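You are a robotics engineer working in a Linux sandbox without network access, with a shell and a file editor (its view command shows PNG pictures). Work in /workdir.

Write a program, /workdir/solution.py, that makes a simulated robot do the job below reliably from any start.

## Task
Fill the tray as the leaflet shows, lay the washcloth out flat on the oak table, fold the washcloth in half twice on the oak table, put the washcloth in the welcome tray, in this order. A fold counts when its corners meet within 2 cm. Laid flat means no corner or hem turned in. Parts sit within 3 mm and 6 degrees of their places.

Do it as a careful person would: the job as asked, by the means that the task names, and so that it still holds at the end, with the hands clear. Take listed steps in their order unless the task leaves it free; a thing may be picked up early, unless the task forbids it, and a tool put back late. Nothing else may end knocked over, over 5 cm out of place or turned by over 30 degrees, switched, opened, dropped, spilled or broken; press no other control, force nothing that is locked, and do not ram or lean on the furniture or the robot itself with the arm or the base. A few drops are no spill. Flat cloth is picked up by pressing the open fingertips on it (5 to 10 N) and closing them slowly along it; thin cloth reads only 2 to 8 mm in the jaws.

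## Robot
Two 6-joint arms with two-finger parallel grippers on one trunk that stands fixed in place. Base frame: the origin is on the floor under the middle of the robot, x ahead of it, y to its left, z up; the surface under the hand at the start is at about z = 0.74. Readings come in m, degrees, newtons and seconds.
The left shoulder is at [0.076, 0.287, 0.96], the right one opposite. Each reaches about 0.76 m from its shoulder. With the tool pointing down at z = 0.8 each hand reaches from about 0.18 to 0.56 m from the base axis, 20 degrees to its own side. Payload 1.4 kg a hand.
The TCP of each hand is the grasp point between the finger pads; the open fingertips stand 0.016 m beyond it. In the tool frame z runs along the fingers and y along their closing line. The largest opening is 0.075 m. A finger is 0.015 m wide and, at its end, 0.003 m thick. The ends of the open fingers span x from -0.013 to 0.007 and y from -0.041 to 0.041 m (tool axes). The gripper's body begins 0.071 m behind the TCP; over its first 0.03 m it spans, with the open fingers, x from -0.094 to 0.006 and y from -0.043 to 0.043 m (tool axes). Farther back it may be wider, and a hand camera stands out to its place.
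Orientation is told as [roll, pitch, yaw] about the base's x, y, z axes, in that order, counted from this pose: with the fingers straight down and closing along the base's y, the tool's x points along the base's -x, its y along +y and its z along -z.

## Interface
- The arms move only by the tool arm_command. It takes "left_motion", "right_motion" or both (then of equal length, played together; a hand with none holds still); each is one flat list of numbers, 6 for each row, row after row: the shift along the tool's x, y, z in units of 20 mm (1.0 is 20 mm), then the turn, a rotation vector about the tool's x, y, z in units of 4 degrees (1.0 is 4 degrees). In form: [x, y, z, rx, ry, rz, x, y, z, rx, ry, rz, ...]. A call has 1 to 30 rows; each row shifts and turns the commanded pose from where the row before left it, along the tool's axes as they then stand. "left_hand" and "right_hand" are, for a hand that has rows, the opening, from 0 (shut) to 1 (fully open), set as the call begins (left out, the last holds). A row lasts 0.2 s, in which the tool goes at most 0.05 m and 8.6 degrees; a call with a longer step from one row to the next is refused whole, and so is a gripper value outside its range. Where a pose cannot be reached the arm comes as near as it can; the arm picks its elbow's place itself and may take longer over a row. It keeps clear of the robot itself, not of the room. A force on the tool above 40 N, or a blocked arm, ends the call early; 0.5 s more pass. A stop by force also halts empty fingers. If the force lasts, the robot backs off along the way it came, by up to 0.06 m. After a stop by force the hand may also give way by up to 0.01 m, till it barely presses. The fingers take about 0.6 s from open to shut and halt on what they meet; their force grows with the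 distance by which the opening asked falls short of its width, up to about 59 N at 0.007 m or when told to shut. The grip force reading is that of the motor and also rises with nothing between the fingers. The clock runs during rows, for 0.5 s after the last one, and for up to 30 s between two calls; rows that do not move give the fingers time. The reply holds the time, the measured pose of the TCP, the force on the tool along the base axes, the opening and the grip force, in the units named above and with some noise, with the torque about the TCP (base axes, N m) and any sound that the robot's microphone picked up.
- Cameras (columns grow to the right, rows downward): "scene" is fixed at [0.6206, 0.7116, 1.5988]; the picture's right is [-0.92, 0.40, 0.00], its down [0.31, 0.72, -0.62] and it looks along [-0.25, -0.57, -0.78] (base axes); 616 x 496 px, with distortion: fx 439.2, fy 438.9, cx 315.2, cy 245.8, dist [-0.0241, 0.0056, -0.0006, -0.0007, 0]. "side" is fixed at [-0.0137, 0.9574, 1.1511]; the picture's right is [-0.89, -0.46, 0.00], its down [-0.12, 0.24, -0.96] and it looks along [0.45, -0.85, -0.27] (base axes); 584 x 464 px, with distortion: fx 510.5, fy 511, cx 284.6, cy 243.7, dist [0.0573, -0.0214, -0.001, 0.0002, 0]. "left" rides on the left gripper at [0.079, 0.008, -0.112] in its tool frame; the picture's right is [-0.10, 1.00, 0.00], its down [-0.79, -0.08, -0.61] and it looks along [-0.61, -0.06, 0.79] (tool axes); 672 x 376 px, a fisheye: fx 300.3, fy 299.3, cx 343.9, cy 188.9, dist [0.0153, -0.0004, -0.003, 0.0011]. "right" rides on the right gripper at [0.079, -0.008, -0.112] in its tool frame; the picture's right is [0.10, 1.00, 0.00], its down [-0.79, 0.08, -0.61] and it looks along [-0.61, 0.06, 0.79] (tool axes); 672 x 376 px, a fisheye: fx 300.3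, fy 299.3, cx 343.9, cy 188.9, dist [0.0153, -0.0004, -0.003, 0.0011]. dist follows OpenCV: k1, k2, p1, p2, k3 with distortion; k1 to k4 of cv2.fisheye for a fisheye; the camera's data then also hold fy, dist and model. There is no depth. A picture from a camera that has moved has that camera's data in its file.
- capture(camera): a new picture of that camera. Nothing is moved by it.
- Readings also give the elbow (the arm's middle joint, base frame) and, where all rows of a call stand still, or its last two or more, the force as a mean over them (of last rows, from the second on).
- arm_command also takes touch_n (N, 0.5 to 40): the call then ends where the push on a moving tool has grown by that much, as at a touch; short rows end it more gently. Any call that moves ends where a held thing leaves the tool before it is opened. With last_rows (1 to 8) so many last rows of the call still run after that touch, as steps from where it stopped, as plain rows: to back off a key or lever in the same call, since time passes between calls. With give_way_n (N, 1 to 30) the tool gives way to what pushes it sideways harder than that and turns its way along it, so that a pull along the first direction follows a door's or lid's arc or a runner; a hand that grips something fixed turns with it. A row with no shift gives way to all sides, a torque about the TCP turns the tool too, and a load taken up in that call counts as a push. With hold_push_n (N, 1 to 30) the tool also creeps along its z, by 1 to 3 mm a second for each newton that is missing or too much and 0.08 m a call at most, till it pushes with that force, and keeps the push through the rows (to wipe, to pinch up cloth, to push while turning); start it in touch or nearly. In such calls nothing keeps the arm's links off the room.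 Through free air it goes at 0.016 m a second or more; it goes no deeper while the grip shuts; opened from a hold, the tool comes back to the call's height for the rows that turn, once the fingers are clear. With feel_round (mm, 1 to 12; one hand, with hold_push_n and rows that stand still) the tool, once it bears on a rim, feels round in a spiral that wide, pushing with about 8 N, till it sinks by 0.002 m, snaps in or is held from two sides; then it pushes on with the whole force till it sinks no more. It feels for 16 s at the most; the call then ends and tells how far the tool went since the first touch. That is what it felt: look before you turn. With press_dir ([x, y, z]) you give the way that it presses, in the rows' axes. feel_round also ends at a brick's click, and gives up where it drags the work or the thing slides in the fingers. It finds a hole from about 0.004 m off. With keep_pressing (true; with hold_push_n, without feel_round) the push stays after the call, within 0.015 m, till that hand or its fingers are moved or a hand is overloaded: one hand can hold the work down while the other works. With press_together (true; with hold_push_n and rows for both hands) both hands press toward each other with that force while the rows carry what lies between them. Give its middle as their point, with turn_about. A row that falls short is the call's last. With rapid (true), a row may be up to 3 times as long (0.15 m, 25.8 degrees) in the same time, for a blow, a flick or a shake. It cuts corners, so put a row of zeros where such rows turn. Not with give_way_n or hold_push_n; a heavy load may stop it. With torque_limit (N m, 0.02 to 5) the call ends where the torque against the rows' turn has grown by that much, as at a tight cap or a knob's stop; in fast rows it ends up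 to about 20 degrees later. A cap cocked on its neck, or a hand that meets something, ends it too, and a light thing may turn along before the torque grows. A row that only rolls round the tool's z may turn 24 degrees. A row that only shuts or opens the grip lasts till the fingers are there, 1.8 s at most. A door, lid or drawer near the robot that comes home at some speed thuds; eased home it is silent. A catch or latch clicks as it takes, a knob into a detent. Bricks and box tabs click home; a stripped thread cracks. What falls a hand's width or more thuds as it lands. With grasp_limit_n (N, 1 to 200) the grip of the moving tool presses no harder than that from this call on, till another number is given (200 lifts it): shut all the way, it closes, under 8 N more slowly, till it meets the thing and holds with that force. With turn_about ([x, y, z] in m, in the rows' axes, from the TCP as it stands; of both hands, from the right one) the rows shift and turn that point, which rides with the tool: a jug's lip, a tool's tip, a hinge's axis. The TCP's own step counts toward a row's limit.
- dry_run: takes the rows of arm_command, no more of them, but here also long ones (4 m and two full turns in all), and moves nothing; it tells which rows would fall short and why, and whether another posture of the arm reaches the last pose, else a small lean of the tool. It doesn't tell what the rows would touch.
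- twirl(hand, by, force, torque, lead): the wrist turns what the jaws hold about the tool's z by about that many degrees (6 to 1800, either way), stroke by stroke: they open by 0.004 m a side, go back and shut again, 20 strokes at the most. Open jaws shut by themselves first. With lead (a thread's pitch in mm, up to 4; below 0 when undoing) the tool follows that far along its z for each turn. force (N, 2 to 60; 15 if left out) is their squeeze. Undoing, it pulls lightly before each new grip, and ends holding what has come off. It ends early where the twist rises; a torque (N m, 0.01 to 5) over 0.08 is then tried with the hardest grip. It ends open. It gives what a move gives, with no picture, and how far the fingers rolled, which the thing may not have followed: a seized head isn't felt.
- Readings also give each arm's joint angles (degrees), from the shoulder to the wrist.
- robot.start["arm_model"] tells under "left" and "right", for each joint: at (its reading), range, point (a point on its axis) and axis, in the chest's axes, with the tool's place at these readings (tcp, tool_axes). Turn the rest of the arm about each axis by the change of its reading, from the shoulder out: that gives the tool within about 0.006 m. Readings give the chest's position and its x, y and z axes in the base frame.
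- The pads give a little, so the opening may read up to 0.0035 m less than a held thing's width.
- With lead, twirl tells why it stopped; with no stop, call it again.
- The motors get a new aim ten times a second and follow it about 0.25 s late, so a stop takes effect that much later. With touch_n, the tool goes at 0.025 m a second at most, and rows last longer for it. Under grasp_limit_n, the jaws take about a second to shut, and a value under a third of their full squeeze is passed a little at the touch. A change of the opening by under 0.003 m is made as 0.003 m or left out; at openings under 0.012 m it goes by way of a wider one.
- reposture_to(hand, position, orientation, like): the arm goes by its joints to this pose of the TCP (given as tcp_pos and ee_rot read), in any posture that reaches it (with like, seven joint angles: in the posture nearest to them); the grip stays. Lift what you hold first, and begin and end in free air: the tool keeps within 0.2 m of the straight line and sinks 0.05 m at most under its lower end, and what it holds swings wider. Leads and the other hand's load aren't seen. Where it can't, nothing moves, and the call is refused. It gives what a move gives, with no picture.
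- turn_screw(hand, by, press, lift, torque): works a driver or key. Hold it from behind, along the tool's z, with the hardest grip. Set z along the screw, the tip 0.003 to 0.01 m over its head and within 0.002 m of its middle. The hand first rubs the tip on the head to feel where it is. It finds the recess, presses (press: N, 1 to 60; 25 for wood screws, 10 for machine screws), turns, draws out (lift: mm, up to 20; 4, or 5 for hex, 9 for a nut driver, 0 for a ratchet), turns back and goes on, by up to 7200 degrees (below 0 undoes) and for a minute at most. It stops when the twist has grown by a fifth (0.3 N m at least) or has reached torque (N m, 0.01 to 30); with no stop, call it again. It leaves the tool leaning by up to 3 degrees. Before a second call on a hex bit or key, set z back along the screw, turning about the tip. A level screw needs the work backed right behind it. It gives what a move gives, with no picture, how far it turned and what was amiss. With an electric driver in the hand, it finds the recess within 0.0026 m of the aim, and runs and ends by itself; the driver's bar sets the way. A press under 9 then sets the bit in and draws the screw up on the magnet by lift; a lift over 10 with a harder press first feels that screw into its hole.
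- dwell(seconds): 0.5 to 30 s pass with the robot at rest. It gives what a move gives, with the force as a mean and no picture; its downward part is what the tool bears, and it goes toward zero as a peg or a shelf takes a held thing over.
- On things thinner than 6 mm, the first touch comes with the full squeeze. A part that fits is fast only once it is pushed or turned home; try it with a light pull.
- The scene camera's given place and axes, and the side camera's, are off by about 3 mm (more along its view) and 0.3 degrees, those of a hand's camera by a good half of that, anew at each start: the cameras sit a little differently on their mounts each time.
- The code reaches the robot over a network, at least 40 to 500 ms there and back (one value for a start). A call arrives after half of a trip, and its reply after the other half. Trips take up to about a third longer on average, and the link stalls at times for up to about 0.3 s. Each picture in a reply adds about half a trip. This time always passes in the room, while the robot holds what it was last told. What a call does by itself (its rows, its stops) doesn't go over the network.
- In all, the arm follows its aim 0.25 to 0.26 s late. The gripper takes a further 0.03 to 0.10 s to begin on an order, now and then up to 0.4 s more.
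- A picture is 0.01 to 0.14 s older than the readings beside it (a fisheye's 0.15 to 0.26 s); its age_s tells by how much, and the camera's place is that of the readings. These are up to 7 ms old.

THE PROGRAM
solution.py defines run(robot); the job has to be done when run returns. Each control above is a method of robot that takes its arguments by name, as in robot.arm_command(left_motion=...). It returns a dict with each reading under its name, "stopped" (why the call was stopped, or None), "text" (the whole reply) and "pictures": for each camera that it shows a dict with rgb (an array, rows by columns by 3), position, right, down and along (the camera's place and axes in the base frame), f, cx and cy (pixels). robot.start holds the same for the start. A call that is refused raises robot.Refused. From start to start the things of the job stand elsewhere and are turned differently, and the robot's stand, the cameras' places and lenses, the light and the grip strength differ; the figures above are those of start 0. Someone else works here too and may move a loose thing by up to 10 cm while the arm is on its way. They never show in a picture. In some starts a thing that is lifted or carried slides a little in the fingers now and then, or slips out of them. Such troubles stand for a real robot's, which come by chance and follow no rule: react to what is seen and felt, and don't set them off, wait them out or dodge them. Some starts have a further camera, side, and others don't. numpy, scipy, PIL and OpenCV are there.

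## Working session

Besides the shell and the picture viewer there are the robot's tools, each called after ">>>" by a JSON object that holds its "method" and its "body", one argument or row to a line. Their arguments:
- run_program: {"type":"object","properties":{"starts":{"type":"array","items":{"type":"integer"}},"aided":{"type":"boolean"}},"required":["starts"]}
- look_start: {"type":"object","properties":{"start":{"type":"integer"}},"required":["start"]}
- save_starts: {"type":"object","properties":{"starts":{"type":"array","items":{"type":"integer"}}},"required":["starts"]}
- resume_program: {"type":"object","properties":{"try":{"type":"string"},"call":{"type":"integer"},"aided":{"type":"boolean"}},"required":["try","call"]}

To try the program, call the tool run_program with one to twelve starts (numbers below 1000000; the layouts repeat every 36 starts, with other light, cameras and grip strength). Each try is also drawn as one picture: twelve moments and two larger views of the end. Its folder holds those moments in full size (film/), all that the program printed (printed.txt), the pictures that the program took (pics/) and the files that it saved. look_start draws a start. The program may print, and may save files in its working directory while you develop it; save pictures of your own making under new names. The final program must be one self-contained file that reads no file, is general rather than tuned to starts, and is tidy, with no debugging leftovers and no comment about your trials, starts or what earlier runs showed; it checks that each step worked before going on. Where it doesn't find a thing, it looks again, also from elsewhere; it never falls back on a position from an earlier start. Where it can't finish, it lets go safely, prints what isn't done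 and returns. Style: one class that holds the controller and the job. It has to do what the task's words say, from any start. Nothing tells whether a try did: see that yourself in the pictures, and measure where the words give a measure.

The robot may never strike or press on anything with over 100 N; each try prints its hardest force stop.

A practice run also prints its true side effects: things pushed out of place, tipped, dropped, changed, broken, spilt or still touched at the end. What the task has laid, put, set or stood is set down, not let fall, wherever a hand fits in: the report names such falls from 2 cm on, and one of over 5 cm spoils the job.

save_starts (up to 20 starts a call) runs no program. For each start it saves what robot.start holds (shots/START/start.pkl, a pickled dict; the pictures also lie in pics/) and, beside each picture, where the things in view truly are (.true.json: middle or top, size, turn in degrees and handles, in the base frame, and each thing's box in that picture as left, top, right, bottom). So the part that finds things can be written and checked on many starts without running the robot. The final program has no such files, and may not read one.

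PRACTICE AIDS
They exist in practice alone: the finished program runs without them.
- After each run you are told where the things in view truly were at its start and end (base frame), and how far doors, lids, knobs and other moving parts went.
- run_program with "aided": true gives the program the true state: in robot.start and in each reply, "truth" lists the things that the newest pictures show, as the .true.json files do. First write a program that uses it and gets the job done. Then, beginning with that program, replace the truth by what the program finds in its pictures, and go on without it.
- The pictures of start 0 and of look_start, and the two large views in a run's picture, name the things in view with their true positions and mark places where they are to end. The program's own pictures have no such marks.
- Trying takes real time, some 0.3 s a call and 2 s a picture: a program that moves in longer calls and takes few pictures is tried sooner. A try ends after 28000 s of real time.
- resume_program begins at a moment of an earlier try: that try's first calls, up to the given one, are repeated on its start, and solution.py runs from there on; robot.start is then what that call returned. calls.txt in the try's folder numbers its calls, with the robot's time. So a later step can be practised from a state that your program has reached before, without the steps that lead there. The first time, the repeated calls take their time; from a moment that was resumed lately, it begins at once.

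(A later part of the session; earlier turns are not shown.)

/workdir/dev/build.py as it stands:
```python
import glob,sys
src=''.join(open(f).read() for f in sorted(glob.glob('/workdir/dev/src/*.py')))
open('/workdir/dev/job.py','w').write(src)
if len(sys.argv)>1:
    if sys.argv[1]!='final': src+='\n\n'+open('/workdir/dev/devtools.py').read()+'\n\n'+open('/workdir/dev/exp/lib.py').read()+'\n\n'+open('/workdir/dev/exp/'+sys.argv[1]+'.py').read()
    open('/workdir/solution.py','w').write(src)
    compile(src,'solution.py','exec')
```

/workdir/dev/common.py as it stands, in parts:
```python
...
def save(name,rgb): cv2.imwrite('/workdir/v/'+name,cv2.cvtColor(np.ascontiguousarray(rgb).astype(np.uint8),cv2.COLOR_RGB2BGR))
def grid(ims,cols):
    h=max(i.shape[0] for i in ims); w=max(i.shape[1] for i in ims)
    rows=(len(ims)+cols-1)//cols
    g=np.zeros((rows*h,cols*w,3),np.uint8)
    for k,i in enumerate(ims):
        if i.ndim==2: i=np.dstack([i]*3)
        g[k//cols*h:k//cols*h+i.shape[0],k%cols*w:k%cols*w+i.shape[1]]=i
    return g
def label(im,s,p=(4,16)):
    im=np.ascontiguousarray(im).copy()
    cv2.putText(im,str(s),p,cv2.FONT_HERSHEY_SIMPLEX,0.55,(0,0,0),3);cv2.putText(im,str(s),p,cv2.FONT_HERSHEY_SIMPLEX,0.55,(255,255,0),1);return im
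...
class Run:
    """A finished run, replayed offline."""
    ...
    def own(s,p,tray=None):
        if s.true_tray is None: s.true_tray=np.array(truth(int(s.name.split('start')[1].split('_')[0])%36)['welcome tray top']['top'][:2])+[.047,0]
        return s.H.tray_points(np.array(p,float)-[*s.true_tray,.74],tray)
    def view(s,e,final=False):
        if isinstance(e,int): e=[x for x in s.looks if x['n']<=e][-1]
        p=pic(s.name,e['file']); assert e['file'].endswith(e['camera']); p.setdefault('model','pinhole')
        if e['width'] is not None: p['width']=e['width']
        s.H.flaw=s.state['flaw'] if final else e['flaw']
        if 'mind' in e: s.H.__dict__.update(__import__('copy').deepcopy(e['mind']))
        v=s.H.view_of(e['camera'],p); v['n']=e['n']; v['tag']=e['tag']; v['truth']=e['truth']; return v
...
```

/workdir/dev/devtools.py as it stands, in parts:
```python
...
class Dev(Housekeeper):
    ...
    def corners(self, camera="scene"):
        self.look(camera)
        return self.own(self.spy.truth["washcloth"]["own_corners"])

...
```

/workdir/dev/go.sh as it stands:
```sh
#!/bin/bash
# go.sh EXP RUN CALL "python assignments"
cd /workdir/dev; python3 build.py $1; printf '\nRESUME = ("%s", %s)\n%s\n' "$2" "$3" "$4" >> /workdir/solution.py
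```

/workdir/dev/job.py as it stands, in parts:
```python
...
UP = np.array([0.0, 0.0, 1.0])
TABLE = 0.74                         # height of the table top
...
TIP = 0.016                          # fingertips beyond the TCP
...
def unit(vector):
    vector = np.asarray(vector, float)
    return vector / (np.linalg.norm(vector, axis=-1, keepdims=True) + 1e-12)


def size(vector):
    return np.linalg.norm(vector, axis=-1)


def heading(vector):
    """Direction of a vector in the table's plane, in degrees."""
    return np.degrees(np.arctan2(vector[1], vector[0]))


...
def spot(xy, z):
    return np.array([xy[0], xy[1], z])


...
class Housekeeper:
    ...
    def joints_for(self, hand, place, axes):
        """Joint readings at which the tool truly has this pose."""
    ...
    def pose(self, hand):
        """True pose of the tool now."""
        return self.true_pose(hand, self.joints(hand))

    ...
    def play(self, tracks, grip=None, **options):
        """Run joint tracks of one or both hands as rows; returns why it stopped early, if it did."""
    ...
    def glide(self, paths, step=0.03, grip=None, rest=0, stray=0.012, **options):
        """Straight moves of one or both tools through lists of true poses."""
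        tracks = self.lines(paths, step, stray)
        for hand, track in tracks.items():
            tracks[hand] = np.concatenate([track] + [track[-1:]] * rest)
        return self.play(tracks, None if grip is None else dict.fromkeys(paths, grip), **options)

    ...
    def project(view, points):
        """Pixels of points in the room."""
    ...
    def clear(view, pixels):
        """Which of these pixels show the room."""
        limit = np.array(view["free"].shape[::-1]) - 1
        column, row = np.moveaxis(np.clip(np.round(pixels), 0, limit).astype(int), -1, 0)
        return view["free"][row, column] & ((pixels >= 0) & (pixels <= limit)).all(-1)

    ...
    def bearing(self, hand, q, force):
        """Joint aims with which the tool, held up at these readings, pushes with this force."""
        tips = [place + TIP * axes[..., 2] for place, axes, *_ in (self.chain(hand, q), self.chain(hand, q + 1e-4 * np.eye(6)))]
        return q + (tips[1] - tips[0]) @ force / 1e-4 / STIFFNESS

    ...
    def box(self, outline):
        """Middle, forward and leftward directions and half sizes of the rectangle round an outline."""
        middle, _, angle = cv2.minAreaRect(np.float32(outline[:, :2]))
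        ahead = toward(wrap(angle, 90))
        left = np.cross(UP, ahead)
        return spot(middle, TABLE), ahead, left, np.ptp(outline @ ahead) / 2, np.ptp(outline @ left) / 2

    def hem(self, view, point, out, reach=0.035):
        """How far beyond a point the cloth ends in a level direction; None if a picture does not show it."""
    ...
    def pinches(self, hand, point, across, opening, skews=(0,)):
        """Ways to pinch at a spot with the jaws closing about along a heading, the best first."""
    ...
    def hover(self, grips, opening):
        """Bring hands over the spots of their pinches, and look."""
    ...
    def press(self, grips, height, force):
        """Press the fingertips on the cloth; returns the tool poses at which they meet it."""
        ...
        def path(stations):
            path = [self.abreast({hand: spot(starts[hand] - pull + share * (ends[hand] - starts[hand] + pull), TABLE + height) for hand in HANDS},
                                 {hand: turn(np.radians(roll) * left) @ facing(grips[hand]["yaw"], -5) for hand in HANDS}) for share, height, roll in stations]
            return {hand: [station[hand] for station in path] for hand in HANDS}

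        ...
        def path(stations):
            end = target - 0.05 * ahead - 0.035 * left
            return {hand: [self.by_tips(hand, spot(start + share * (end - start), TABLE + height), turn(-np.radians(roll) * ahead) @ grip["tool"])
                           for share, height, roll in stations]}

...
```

```bash
cd /workdir/dev; cat > fs.py <<'E'
# fold statistics: python3 fs.py NNN
import sys
from common import *
import job as jb
f=lambda v:'%3.0f %3.0f'%tuple(v[:2])
for d in sorted(sum([glob.glob(f'/workdir/runs/{a}_*') for a in sys.argv[1].split(',')],[])):
    if not os.path.exists(d+'/log.pkl'): continue
    R=Run(os.path.basename(d)); H=R.H; order=None; out=''
    reps=[e for e in R.log if 'report' in e]
    for k,e in enumerate(reps):
        C=e['corners']*1000
        if e['tag']=='fold1' and e['report']=='pinched':
            F=reps[k-1]['corners']; a=np.arctan2(*(F-F.mean(0))[:,[1,0]].T); order=np.argsort((a-np.pi/2)%(2*np.pi))
            F=F[order]; ah=jb.unit(F[2]+F[3]-F[0]-F[1]); ah[2]=0; M=np.array([ah[:2],[-ah[1],ah[0]]])
            if out: print(out)
            out=f"{R.name.split('start')[1]:>2}:{e['n']:3} {jb.heading(ah):3.0f}"
        if order is None: continue
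        P=C[order][:,:2]@M.T   # NL NR FR FL
        if e['report']=='fold1':
            b=H.box(e['outline']); out+=f" |1 L {f(P[0]-P[3])} R {f(P[1]-P[2])} box {b[3]*2000:.0f} {b[4]*2000:.0f}"
        if e['report'] in('fold2','stowed'):
            b=H.box(e['outline']); out+=f" |{e['report'][-1]} {f(P[0]-P[3])}, {f(P[1]-P[3])}, {f(P[2]-P[3])} [{jb.size(P[:,None]-P).max():.0f}] {b[3]*2000:.0f} {b[4]*2000:.0f}"
            if e['report']=='stowed': order=None
    if out: print(out)
E
python3 fs.py 034; for s in 0 12 19 23 34; do grep -A12 "before" /workdir/runs/034_start$s/notes.txt | cut -c1-150 | head -5; done; grep -h TROUBLE /workdir/runs/034_*/notes.txt | cut -d']' -f2 | sort | uniq -c
```

```text
 0: 96   2 |1 L  -3   5 R   1  15 box 149 306 |2  -2   5,   1  -1,  -4  -2 [7] 151 150 |d   3 -10,  11 -14,   9 -14 [18] 150 142
 1:118  -3 |1 L  10   5 R  10  11 box 151 305 |2  12   5,   9   6,   1  -6 [15] 151 156 |d   8 -18,  12 -17,   5 -27 [27] 152 151
11:269   4 |1 L  -3   6 R  12  15 box 152 305 |2   1   7,  -3   6, -22  -9 [28] 145 153 |d   2   7,  -4   5, -23  -7 [28] 143 150
12:141  -5 |1 L  16  -4 R  20  14 box 153 303 |2  17  -3,  13  -1,  -4  -5 [21] 149 152 |d  23 -10,  17  -9,   4 -25 [25] 159 146
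16:144  -1 |1 L  -7   9 R  10  13 box 152 304 |2  -8   8,  -6   7, -18  -3 [18] 148 152 |d  -6   3,  -1  -7,  -9 -17 [20] 153 154
17: 98   5 |1 L -13  13 R  25  21 box 156 308 |2  -9  15,  -4  17, -27  20 [33] 157 156 |d  -7  -2,  -1  -1, -21   4 [21] 154 146
19:125   4 |1 L   5   4 R  -0   7 box 151 302 |2   7   3,   5  -9,   9 -21 [24] 153 152 |d   9  -4,  17 -14,  33 -16 [37] 152 147
23:142  -1 |1 L   1   9 R  15  17 box 150 303 |2   4   9,   5  11,  -0   3 [12] 146 155 |d   1  -1,   3   0,   1 -11 [11] 150 149
24:172  -2 |1 L  -5  10 R  15  16 box 152 308 |2  -5  10, -11  -2, -18 -10 [23] 150 156 |d -11  -7, -17 -25, -19 -35 [39] 154 158
28:162  -0 |1 L   8  -1 R  -0   4 box 147 303 |2   9  -2,  19  -1,  22 -19 [30] 163 155 |d   5 -11,  14 -11,  23 -26 [34] 165 150
33:105  -0 |1 L   2   5 R  19  12 box 154 304 |2   2   6,   4   1, -12  -7 [19] 148 151 |d  -6  -3,   0 -17, -17 -29 [34] 151 159
34:126  -2 |1 L   5   8 R  20  11 box 152 305 |2   5   8,  11   9,  -5  -4 [20] 154 154 |d   5   1,  11   1,  -2 -10 [17] 156 149
[136 t=286] before [153.3619 149.9485] 0.3631 4.869 open 0.26 area 0.2444 [[515, 277, 3], [511, 275, 34], [516, 276, 20], [513, 282, 17]]
[142 t=301] pinched [10.4]
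[143 t=301] pinched right -30 0.1273 0.3282 open 0.22 area  [[514, 266, 3], [509, 263, 33], [515, 265, 19], [511, 271, 17]]
[146 t=310] in open 0.21 area  [[374, -83, 3], [369, -102, 28], [375, -101, 20], [370, -94, 18]]
[157 t=340] stowed [150.3568 141.6675] 0.1721 13.34 open 0.24 area 0.2181 [[370, -229, 3], [379, -243, 29], [382, -243, 19], [374, -239, 17]]
[181 t=396] before [147.327  151.5108] 0.3415 -8.128 open 0.26 area 0.2373 [[528, 302, 3], [524, 297, 30], [541, 300, 21], [545, 298, 16]]
[187 t=408] pinched [10.9]
[188 t=408] pinched left -25 0.06953 0.3059 open 0.21 area  [[529, 288, 3], [523, 282, 31], [543, 285, 20], [546, 283, 15]]
[191 t=417] in open 0.21 area  [[457, -56, 23], [450, -89, 54], [469, -77, 40], [473, -78, 35]]
[201 t=440] stowed [159.1806 146.2037] 0.06614 -1.082 open 0.24 area 0.2274 [[464, -108, 19], [466, -133, 53], [481, -118, 39], [486, -121, 34]]
[161 t=339] before [153.5742 153.3912] 0.3339 2.433 open 0.27 area 0.2539 [[501, 261, 3], [512, 241, 23], [507, 252, 17], [508, 265, 12]]
[168 t=357] pinched [9.9]
[169 t=357] pinched right -25 0.1261 0.2979 open 0.23 area  [[493, 250, 3], [506, 229, 26], [499, 241, 17], [499, 254, 12]]
[172 t=365] in open 0.22 area  [[344, -73, 3], [360, -105, 24], [349, -94, 18], [347, -81, 13]]
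[181 t=376] stowed [151.9321 147.322 ] 0.1619 20.63 open 0.26 area 0.238 [[337, -224, 3], [371, -238, 24], [355, -237, 17], [346, -228, 13]]
[184 t=449] before [146.4125 155.0296] 0.3516 -1.967 open 0.26 area 0.2409 [[520, 164, 3], [520, 167, 28], [525, 175, 18], [524, 173, 10]]
[191 t=468] pinched [10.9]
[192 t=468] pinched right -15 0.06566 0.3144 open 0.21 area  [[520, 145, 3], [518, 147, 30], [523, 156, 20], [523, 154, 11]]
[195 t=477] in open 0.21 area  [[462, -220, 9], [463, -231, 34], [465, -220, 25], [464, -221, 18]]
[204 t=494] stowed [149.9437 148.549 ] -0.007817 -6.167 open 0.25 area 0.2339 [[465, -208, 9], [466, -219, 34], [468, -208, 25], [466, -209, 18]]
[166 t=393] before [152.6448 155.5067] 0.3505 -1.296 open 0.27 area 0.256 [[512, 172, 3], [507, 168, 30], [523, 180, 19], [517, 180, 7]]
[173 t=411] pinched [11.6]
[174 t=411] pinched right -15 0.07378 0.3133 open 0.22 area  [[513, 149, 3], [508, 145, 31], [524, 156, 19], [518, 157, 7]]
[177 t=420] in open 0.22 area  [[453, -223, 9], [450, -234, 37], [464, -221, 25], [458, -221, 15]]
[186 t=439] stowed [156.1229 149.3425] -0.003741 -5.777 open 0.26 area 0.2482 [[464, -212, 9], [461, -222, 36], [475, -212, 25], [469, -211, 15]]
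      1  TROUBLE the fingers have not caught all layers of the washcloth
     10  TROUBLE the washcloth's fold is out of reach
```

```bash
cd /workdir/dev; cat > cz.py <<'E'
# python3 cz.py NNN report -> zoomed crops round the corners in the pictures of that report
import sys
from common import *
import job as jb
ims=[]
for d in sorted(glob.glob(f'/workdir/runs/{sys.argv[1]}_*')):
    if not os.path.exists(d+'/log.pkl'): continue
    R=Run(os.path.basename(d)); H=R.H
    for e in R.log:
        if e.get('report')==sys.argv[2]:
            C=e['corners']; groups=[C] if sys.argv[2]!='fold1' else [C[np.argsort(C[:,1])[2:]],C[np.argsort(C[:,1])[:2]]]
            for G in groups:
                c=G.mean(0); vs=[R.view(n) for n in e['cloth_views']]
                vs=[v for v in vs if H.clear(v,H.project(v,c[None]))[0]]
                if not vs: continue
                v=min(vs,key=lambda v:jb.size(v['place']-c)); p=H.project(v,c); s=45;k=2.5
                im=cv2.resize(cv2.getRectSubPix(v['rgb'],(2*s,2*s),tuple(map(float,p))),None,fx=k,fy=k,interpolation=cv2.INTER_CUBIC)
                for g in G: q=(H.project(v,g)-p+s)*k; cv2.circle(im,(int(q[0]),int(q[1])),2,(255,255,0) if g[2]>.7455 else (0,255,0),1)
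                ims.append(label(im,R.name.split('start')[1]))
save('a.png',grid(ims[:24],6))
E
python3 cz.py 034 fold1
```

```text
(no output)
```

View /workdir/v/a.png

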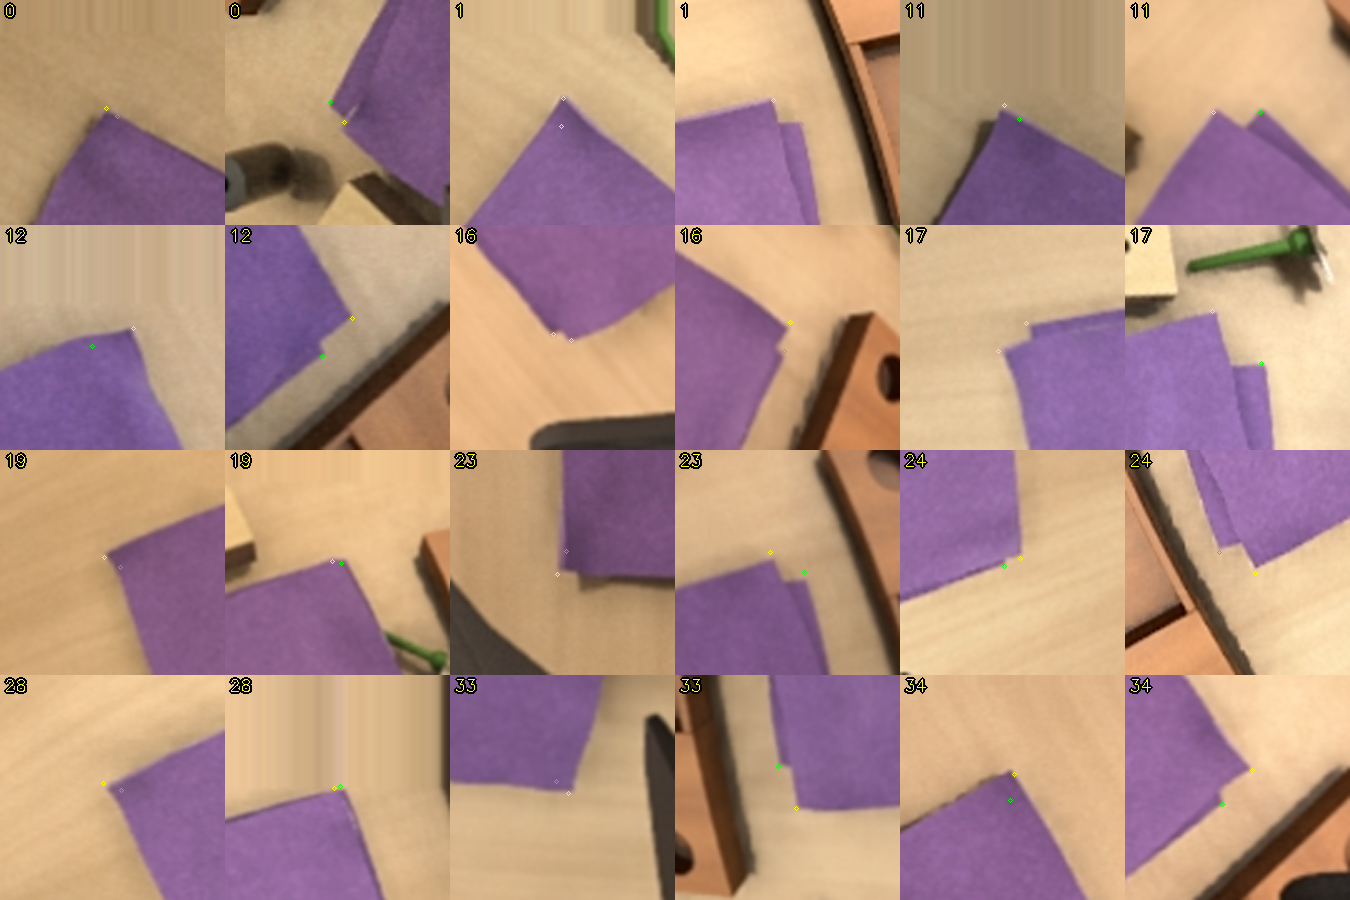

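```bash
cd /workdir/dev; cat > fs1.py <<'E'
import sys
from common import *
import job as jb
rows={'left':[],'right':[]}
f=lambda v:'%3.0f %3.0f'%tuple(v[:2]); g=lambda v:'%3.0f %3.0f %2.0f'%tuple(v)
print('       pinch tip-corner | held corner-tip w | found-true | over tip-bottom z roll | over corner-tip | final corner-tip | bottom moved | miss')
for d in sorted(sum([glob.glob(f'/workdir/runs/{a}_*') for a in sys.argv[1].split(',')],[])):
    if not os.path.exists(d+'/log.pkl'): continue
    R=Run(os.path.basename(d)); H=R.H; L=R.log
    reps=[e for e in L if 'report' in e]
    def tip(n,h):
        e=[e for e in L if e['n']<n and 'pose' in e][-1]; p,Rr=e['pose'][h]; return p+.016*Rr[:,2],Rr,e['reply'][h+'_gripper_width']
    for k,e in enumerate(reps):
        if e['tag']=='fold1' and e['report']=='pinched' and k+2<len(reps) and reps[k+1]['report']=='over':
            F=reps[k-1]['corners']; a=np.arctan2(*(F-F.mean(0))[:,[1,0]].T); o=np.argsort((a-np.pi/2)%(2*np.pi))
            F=F[o]; ah=jb.unit(jb.spot(F[2]+F[3]-F[0]-F[1],0)); M=np.array([ah,np.cross(jb.UP,ah),jb.UP])*1000
            P,O,E=(reps[k+i]['corners'][o] for i in range(3))
            founds=[x['found'] for x in L if e['n']<x['n']<reps[k+1]['n'] and 'found' in x]
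            for h,n,fa,fo in (('left',0,3,founds[0]),('right',1,2,founds[1])):
                t0=tip(e['n']-1,h)[0]; t1,_,w=tip(e['n'],h); t2,R2,w2=tip(reps[k+1]['n'],h)
                r=[M@(t0-F[n]),M@(P[n]-t1),M@(fo-O[fa]) if fo is not None else np.full(3,np.nan),M@(t2-O[fa]),M@(O[n]-t2),M@(E[n]-t2),M@(E[fa]-O[fa]),M@(E[n]-E[fa])]
                rows[h].append((R.name.split('start')[1],r,w*1000,np.degrees(np.arcsin(-R2[0,2]))))
for h in rows:
    for n,r,w,ro in rows[h]: print(h[0],f'{n:>3}',g(r[0]),'|',g(r[1]),'%.1f'%w,'|',f(r[2]),'|',g(r[3]),'%3.0f'%ro,'|',g(r[4]),'|',f(r[5]),'|',f(r[6]),'|',g(r[7]))
    A=np.array([r for _,r,_,_ in rows[h]])
    for nm,fn in (('mean',np.nanmean),('sd',np.nanstd)): print(nm,' | '.join(f(x) for x in fn(A,0)))
E
python3 fs1.py 034
```

```text
       pinch tip-corner | held corner-tip w | found-true | over tip-bottom z roll | over corner-tip | final corner-tip | bottom moved | miss
l   0  14 -19 -2 |  -3  14 -1 2.4 |  -2  -0 | -28  -8 15  15 |  -5  13 -1 |  24  14 |  -1   0 |  -3   5 15
l   1  14 -20 -7 |  -1  18  1 5.2 |   0   2 | -24  -9  6  10 |  -0  18  0 |  35  15 |   1   1 |  10   5 13
l  11  12 -21  0 | -12  15  3 3.4 |  -1  -1 | -23 -12 17  17 | -13  10 -2 |  21  18 |   0   0 |  -3   6 16
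l  12  11 -17 -1 |  -2  11 -2 2.9 |  -1   3 | -28  -9 16  15 |  -4   9 -4 |  42   7 |  -2   2 |  16  -4 13
l  16   8 -18 -3 |  -1  11  4 2.0 |   1   3 | -21  -8  9  13 |  -1   7  2 |  14  17 |   0   0 |  -7   9  0
l  17  13 -21 -6 |  -5  18 -6 3.2 |  -1   2 | -27 -11 12  15 |  -9  15 -5 |  14  25 |   0   1 | -13  13 13
l  19  19 -25 -7 |  -7  17  7 4.4 |   3  -0 | -18 -11 15  16 |  -7  14 -1 |  24  13 |  -0  -1 |   5   4 15
l  23  14 -18  1 |   2  12 -3 3.3 |  -2   3 | -27  -6 17  14 |   1  10 -4 |  26  15 |  -2  -0 |   1   9 16
l  24  10 -18 -7 |  -4   8 11 1.4 |  -0   2 | -24  -4 17  10 |  -1   8 13 |  18  14 |  -1  -0 |  -5  10  6
l  28  14 -17 -0 |   1  11 -1 5.0 |  -0  -0 | -24 -10 19  14 |   1   9 -3 |  32   9 |   0   0 |   8  -1 14
l  33  14 -19 -7 |   4  14  8 2.7 |  -2   3 | -26  -8 15  15 |   5  15  6 |  27  13 |  -1  -0 |   2   5  7
l  34  16 -15 -10 |   1  16 -1 4.8 |  -1   1 | -26  -7 16  14 |   1  14 -2 |  30  16 |   0   0 |   5   8  9
mean  13 -19 |  -2  14 |  -1   1 | -25  -9 |  -3  12 |  26  15 |  -1   0 |   1   6
sd   3   2 |   4   3 |   1   1 |   3   2 |   5   3 |   8   4 |   1   1 |   8   4
r   0  14  18  1 |   1 -15 -1 2.4 |   2  -3 | -24  25 18  -2 |   0 -12 -7 |  24 -11 |  -0  -1 |   1  15  8
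r   1  16  21 -3 |  -2 -21  1 4.1 |   3   1 | -25  33 16   6 |  -4 -19  1 |  34 -22 |  -1  -0 |  10  11 13
r  11  18  18  2 |   1 -16 -5 3.4 |   1  -1 | -24  25 17   6 |   1 -16 -3 |  36  -9 |   0   1 |  12  15 10
r  12  18  17 -3 |  -3 -11  7 3.5 |   6   1 | -19  28 17   1 |  -4 -11  2 |  39 -14 |   0   0 |  20  14 11
r  16  15  19 -3 |   1 -17  1 5.3 |   4   2 | -20  30 14  10 |  -2 -18 -6 |  30 -17 |   0   0 |  10  13 13
r  17  17  17 -2 |  -1 -17  0 4.9 |  -2  -6 | -25  26 13  -2 |  -1 -14 -4 |  48  -7 |  -2  -3 |  25  21  7
r  19  13  18 -3 |   0 -13  1 2.4 |   7   1 | -19  31 16   2 |  -2 -12  1 |  18 -24 |  -1   0 |  -0   7  8
r  23  17  20 -2 |   1 -15  0 5.0 |   2  -1 | -21  28 15   5 |   0 -13  1 |  36 -11 |   1   0 |  15  17  7
r  24  14  15 -5 |   1 -15  1 4.8 |   5   2 | -19  29 18   5 |   0 -13 -4 |  34 -13 |   0   0 |  15  16 13
r  28  15  19  1 |  -1 -11  4 2.3 |  -0  -3 | -21  23 18   9 |  -2 -12  2 |  20 -19 |  -1  -0 |  -0   4  7
r  33  14  16 -3 |  -0 -15 -1 5.1 |   4  -1 | -18  25 18   5 |  -3 -16 -5 |  37 -14 |   0  -1 |  19  12  9
r  34  15  22 -3 |  -4 -21  2 5.1 |   2  -1 | -24  29 17   5 |  -5 -20 -1 |  43 -18 |  -1  -0 |  20  11 11
mean  15  18 |  -0 -16 |   3  -1 | -22  28 |  -2 -15 |  33 -15 |  -0  -0 |  12  13
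sd   2   2 |   2   3 |   3   2 |   3   3 |   2   3 |   9   5 |   1   1 |   8   4
```

```bash
cd /workdir/dev; cat > exp/v4.py <<'E'
mm = lambda v: (np.array(v) * 1000).round().astype(int)

def stroke(H, hand, point, shift, height, force, opening):
    grip = H.pinches(hand, point, 45, opening, range(-90, 90, 15))[0]
    grips = {hand: grip}
    if H.last != hand: H.hover(grips, opening)
    H.last = hand
    place, tool = H.press(grips, height, force)[hand]
    a = H.pose(hand)[0]
    postures = H.joints_for(hand, place + np.outer((0.2, 0.4, 0.6, 0.8, 1, 1), shift), np.array([tool] * 6))
    H.play({hand: np.array([H.bearing(hand, q, -force * UP) for q in postures])})
    b, R = H.pose(hand)
    mid = H.corners()[ORDER]
    H.glide({hand: [(b + 0.01 * UP, R), (b + 0.04 * UP, R)]}, 0.01)
    return b - a, (b + TIP * R[:, 2])[2] - TABLE, mid

def experiment(H):
    H.last = None
    K = H.corners()[ORDER]; print("start", *mm(K - K[3] * [1, 1, 0] - TABLE * UP))
    for inset, shift, height, force in STROKES:
        point = spot(K[2], TABLE) - [*inset, 0]
        moved, z, mid = stroke(H, "left", point, np.array([*shift, 0]), height, force, 0.012)
        N = H.corners()[ORDER]
        print(mm(shift), "hand", mm(moved[:2]), "z", mm(z), "held", *mm(mid - K)[1:3, :2], "| NL NR FR FL", *mm(N - K)[:, :2], mm(N[:, 2] - TABLE), "max", mm(size(N[:, None, :2] - N[:, :2]).max()))
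        K = N
E
./go.sh v4 028_start17 107 "ORDER=[3,2,1,0]; STROKES=[((.025,.025),s,.022,3) for s in ((0,.015),(.015,0),(0,-.015),(-.015,0),(-.015,0),(0,-.015),(.015,0),(0,.015))]"
```

```text
(no output)
```

>>> {"method": "resume_program", "body": {
  "try": "028_start17",
  "call": 107,
  "aided": true
}}

```text
start 17: the program ran to its end; ended at 286 s after 51 calls; force stops 0; side effects: none; picture: runs/035_start17/film.png
truly, at the start (base frame, m): monoi flask middle [0.579, -0.193, 0.779], turned 50.0 degrees; lotion flask middle [0.238, -0.337, 0.779], turned 94.0 degrees; bath salts flask middle [0.526, -0.335, 0.779], turned 87.0 degrees; guest soap middle [0.435, -0.325, 0.752], turned 42.0 degrees; bud vase middle [0.576, -0.28, 0.764], turned -15.0 degrees; tiare flower middle [0.54, 0.001, 0.751], turned -44.0 degrees; washcloth middle [0.31, 0.102, 0.757], its own corners [[0.272, 0.199, 0.743], [0.342, 0.12, 0.743], [0.435, 0.008, 0.743], [0.185, 0.052, 0.743]], 39% lying open; oak table top [0.525, 0.375, 0.74], turned -90.0 degrees; welcome tray top [0.333, -0.175, 0.746], turned -90.0 degrees; flower block middle [0.575, 0.055, 0.754], turned -90.0 degrees; welcome tray middle [0.38, -0.175, 0.751], turned -90.0 degrees
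truly, at the end (base frame, m): monoi flask middle [0.579, -0.193, 0.779], turned 50.0 degrees; lotion flask middle [0.238, -0.337, 0.779], turned 94.0 degrees; bath salts flask middle [0.526, -0.335, 0.779], turned 87.0 degrees; guest soap middle [0.435, -0.325, 0.752], turned 42.0 degrees; bud vase middle [0.576, -0.28, 0.764], turned -15.0 degrees; tiare flower middle [0.568, -0.009, 0.751], turned -176.0 degrees; washcloth middle [0.418, 0.217, 0.753], its own corners [[0.462, 0.303, 0.743], [0.46, 0.292, 0.763], [0.466, 0.303, 0.758], [0.466, 0.31, 0.751]], 27% lying open; oak table top [0.525, 0.375, 0.74], turned -90.0 degrees; welcome tray top [0.333, -0.175, 0.746], turned -90.0 degrees; flower block middle [0.575, 0.055, 0.754], turned -90.0 degrees; orange t-shirt middle [0.412, 0.599, 0.766], its own corners (two of the hem, then the upper outer ends) [[0.43, 0.591, 0.741], [0.396, 0.65, 0.741], [0.374, 0.686, 0.745], [0.479, 0.526, 0.741]], the middle of its top edge [0.412, 0.714, 0.741], 24% lying open; welcome tray middle [0.38, -0.175, 0.751], turned -90.0 degrees
start [ 5  7 10] [ 5  0 18] [ 2 -8 23] [0 0 3]
[ 0 15] hand [ 0 13] z 18 held [-2 11] [-2 11] | NL NR FR FL [-4 12] [-3 12] [-2 12] [-3 12] [10 18 23  3] max 15
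[15  0] hand [10  0] z 18 held [10 -3] [ 9 -2] | NL NR FR FL [10 -3] [10 -3] [ 9 -2] [ 9 -3] [10 18 23  3] max 14
[  0 -15] hand [ -2 -13] z 18 held [-1 -6] [ -4 -10] | NL NR FR FL [ 0 -4] [ 0 -4] [-2 -8] [ 0 -4] [11 19 23  3] max 18
[-15   0] hand [-12   1] z 17 held [-14   2] [-14   2] | NL NR FR FL [-13   4] [-13   4] [-12   4] [-13   4] [11 19 23  3] max 18
[-15   0] hand [-13  -1] z 17 held [-16   3] [-15   2] | NL NR FR FL [-16   5] [-15   5] [-14   4] [-15   4] [11 19 23  3] max 19
[  0 -15] hand [ -2 -13] z 19 held [-3 -3] [-5 -5] | NL NR FR FL [-1 -2] [-3 -2] [-6 -2] [-1 -2] [11 19 23  3] max 20
[15  0] hand [12  0] z 18 held [ 8 -2] [ 8 -2] | NL NR FR FL [ 9 -2] [ 9 -2] [ 9 -2] [ 9 -2] [11 18 23  3] max 20
[ 0 15] hand [-1 14] z 17 held [-4 12] [-4 12] | NL NR FR FL [-4 12] [-4 12] [-4 13] [-4 13] [11 18 23  3] max 19
cpu 2 MB 118 t 286.0 calls 158
```

```bash
cd /workdir/dev; cat > t51.py <<'E'
import sys
from common import *
import job as jb
ims=[]
for d in sorted(glob.glob(f'/workdir/runs/034_*')):
    R=Run(os.path.basename(d)); H=R.H; L=R.log
    reps=[e for e in L if 'report' in e]
    for k,e in enumerate(reps):
        if e['tag']=='fold1' and e['report']=='over':
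            f=reps[k+1]; c0,c1=(np.array(x['truth']['washcloth']['centre']) for x in (e,f))
            C=f['corners']; o=np.argsort(C[:,2]); b=C[o[:2]].mean(0); t=C[o[2:]].mean(0)
            print(R.name, (c1-c0)*1000, 'centre-bottom', ((R.own(c0)-b)*1000).round(), 'miss', ((t-b)*1000).round())
            for x in (e,f):
                v=R.view(x); p=H.project(v,R.own(c0)+[.04,0,0])
                ims.append(label(cv2.resize(cv2.getRectSubPix(v['rgb'],(150,130),tuple(map(float,p))),None,fx=2.3,fy=2.3,interpolation=cv2.INTER_CUBIC),R.name[-7:]))
save('a.png',grid(ims[:12],4))
E
python3 t51.py
```

```text
034_start0 [ 2.  0. -1.] centre-bottom [-221. -152.    3.] miss [-1. 10. 11.]
034_start1 [ 3.  0. -2.] centre-bottom [-66.   3.   4.] miss [11.  7. 13.]
034_start11 [ 2.  1. -1.] centre-bottom [-69.  -7.   3.] miss [ 4. 11. 13.]
034_start12 [ 4.  0. -3.] centre-bottom [-135.  -69.    7.] miss [18.  4. 12.]
034_start16 [ 1.  0. -2.] centre-bottom [-64. -10.   2.] miss [8. 2. 6.]
034_start17 [ 2.  1. -2.] centre-bottom [-81.  -7.   4.] miss [ 4. 18. 10.]
034_start19 [ 1.  0. -1.] centre-bottom [-218. -147.    4.] miss [ 2.  5. 11.]
034_start23 [ 2.  0. -2.] centre-bottom [-69.   9.   5.] miss [ 8. 13. 11.]
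034_start24 [ 2.  0. -2.] centre-bottom [-69.   8.   5.] miss [ 5. 13.  9.]
034_start28 [ 2.  0. -2.] centre-bottom [-89. -15.   5.] miss [ 4.  2. 11.]
034_start33 [ 1. -1. -2.] centre-bottom [-64.   4.   5.] miss [11.  8.  8.]
034_start34 [ 3.  0. -1.] centre-bottom [-65.   5.   5.] miss [13.  9. 10.]
```

```bash
cd /workdir/dev; cat > t52.py <<'E'
import sys
from common import *
import job as jb
ims=[]
for d in sorted(glob.glob(f'/workdir/runs/034_*')):
    R=Run(os.path.basename(d)); H=R.H; L=R.log
    for e in L:
        if e.get('tag')=='fold1' and 'found' in e:
            v=R.view(e); p=H.project(v,v['tool'][0]+.012*v['tool'][1][:,2])
            ims.append(label(cv2.resize(cv2.getRectSubPix(v['rgb'],(120,120),tuple(map(float,p))),None,fx=1.9,fy=1.9,interpolation=cv2.INTER_CUBIC),R.name.split('start')[1]+e['camera'][0]+' %.1f'%(e['width']*1000)))
save('a.png',grid(ims,6))
E
python3 t52.py
```

```text
(no output)
```

View /workdir/v/a.png

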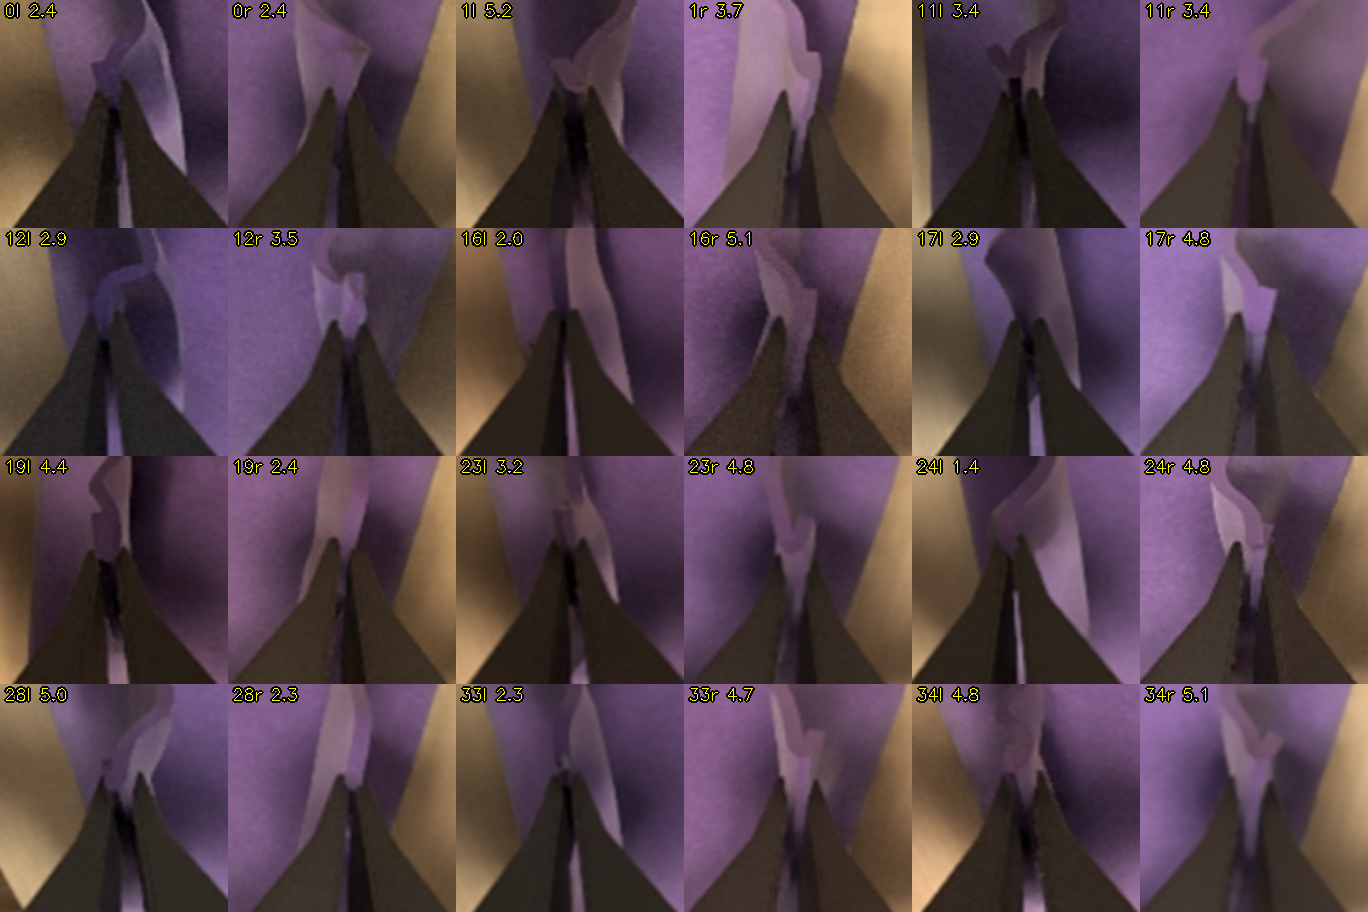

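```bash
cd /workdir/dev; cat > t53.py <<'E'
import sys
from common import *
import job as jb
rows=[]
for d in sorted(glob.glob(f'/workdir/runs/034_*')+glob.glob(f'/workdir/runs/024_*')):
    R=Run(os.path.basename(d)); H=R.H; L=R.log
    reps=[e for e in L if 'report' in e]
    for k,e in enumerate(reps):
        if e['tag']=='fold1' and e['report']=='pinched' and k+2<len(reps) and reps[k+2]['report']=='fold1':
            F=reps[k-1]['corners']; a=np.arctan2(*(F-F.mean(0))[:,[1,0]].T); o=np.argsort((a-np.pi/2)%(2*np.pi))
            f=reps[k+2]; E=f['corners'][o]; left=jb.unit(jb.spot(E[3]-E[2],0)); ah=np.cross(left,jb.UP)
            vs=[R.view(n) for n in f['cloth_views']]
            for n,fa,s in ((0,3,1),(1,2,-1)):
                p=jb.spot(E[fa]-.148*ah-s*.03*left,.74+.009)
                out=[]
                for v in vs:
                    b=H.hem(v,p,-ah,.025)
                    sl=(v['place']-p)@ah/(v['place']-p)[2]
                    if b is not None: out.append((abs(sl),b,sl))
                if out:
                    _,b,sl=min(out); m=((E[n]-E[fa])@ah*.9+.1*(E[1-n]-E[5-fa])@ah)*1000
                    if abs(m)<35: rows.append((148+b*1000,sl,m,(E[n]-E[fa])@left*1000*s,d[-12:-8]))
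A=np.array([r[:4] for r in rows])
for cols in ([0],[0,1],[0,1,3]):
    X=np.c_[np.ones(len(A)),A[:,cols]-np.array([145,0,0,0])[cols]]; c=np.linalg.lstsq(X,A[:,2],rcond=None)[0]; print(c,'sd',(A[:,2]-X@c).std(),'of',A[:,2].std(),len(A))
print(np.round(A[np.argsort(A[:,2])][:,:3],1).tolist())
E
python3 t53.py
```

```text
[-1.487 -1.39 ] sd 3.5073773764283014 of 8.051406064879915 55
[-1.622 -1.396  1.293] sd 3.4976961599619982 of 8.051406064879915 55
[-1.777 -1.258  0.849 -0.196] sd 3.2724356558385606 of 8.051406064879915 55
[[149.5, 0.0, -10.4], [145.5, 0.2, -10.0], [148.5, 0.2, -9.7], [147.5, -0.0, -7.6], [146.5, -0.1, -5.6], [144.5, 0.4, -5.4], [143.5, 0.1, -4.6], [144.5, -0.1, -4.4], [144.5, 0.1, -4.2], [146.5, 0.2, -4.0], [147.5, -0.1, -3.6], [144.5, 0.1, -3.0], [145.5, 0.1, -2.3], [141.5, 0.0, -2.2], [145.5, 0.3, -1.8], [145.5, 0.1, -0.8], [142.5, -0.1, 0.1], [146.5, -0.4, 0.3], [145.5, -0.1, 0.5], [142.5, 0.1, 0.7], [144.5, 0.4, 0.7], [141.5, 0.0, 0.9], [144.5, 0.3, 1.8], [140.5, 0.3, 2.0], [140.5, 0.1, 2.4], [143.5, 0.2, 3.6], [144.5, -0.1, 3.6], [138.5, 0.3, 4.1], [144.5, 0.4, 4.1], [137.5, -0.1, 4.7], [142.5, 0.1, 4.8], [142.5, 0.1, 6.1], [139.5, -0.1, 7.2], [141.5, -0.1, 7.8], [141.5, 0.2, 8.4], [138.5, 0.4, 8.7], [136.5, -0.2, 9.1], [133.5, 0.1, 9.6], [138.5, 0.2, 9.7], [137.5, 0.2, 9.8], [137.5, 0.2, 10.2], [134.5, 0.2, 10.9], [136.5, 0.1, 11.3], [139.5, 0.2, 12.8], [135.5, -0.1, 12.8], [132.5, 0.2, 13.0], [139.5, 0.1, 13.0], [134.5, -0.6, 13.3], [137.5, 0.2, 13.4], [128.5, 0.1, 16.7], [132.5, -0.1, 17.2], [130.5, -0.2, 17.7], [134.5, 0.1, 18.8], [127.5, -0.2, 19.4], [133.5, 0.4, 20.3]]
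```

```bash
cd /workdir/dev; ls; wc -l src/*.py; ls exp; ls /workdir
```

```text
__pycache__
build.py
calib.pkl
common.py
cv.py
cz.py
devtools.py
ed.py
exp
fs.py
fs1.py
go.sh
job.py
kin.py
lg.py
ov.py
sheet.py
src
src_ctx6
st.py
t1.py
t10.py
t11.py
t12.py
t13.py
t14.py
t15.py
t16.py
t17.py
t18.py
t19.py
t2.py
t20.py
t21.py
t22.py
t23.py
t24.py
t25.py
t26.py
t27.py
t28.py
t29.py
t3.py
t30.py
t31.py
t32.py
t33.py
t34.py
t35.py
t36.py
t4.py
t40.py
t41.py
t42.py
t43.py
t44.py
t45.py
t46.py
t47.py
t48.py
t5.py
t50.py
t51.py
t52.py
t53.py
t6.py
t7.py
t8.py
t9.py
trayfit.py
zoom.py
   168 src/a_head.py
   218 src/b_arm.py
   266 src/c_sight.py
   219 src/d_plan.py
    14 src/e_reach.py
   234 src/f_find.py
   555 src/g_parts.py
   542 src/h_cloth.py
  2216 total
c1.py
c2.py
c3.py
cloth.py
f1.py
f2.py
i1.py
lib.py
look1.py
p1.py
p2.py
parts.py
probe.py
s1.py
v1.py
v2.py
v3.py
v4.py
dev
pics
runs
shots
solution.py
start0
v
```

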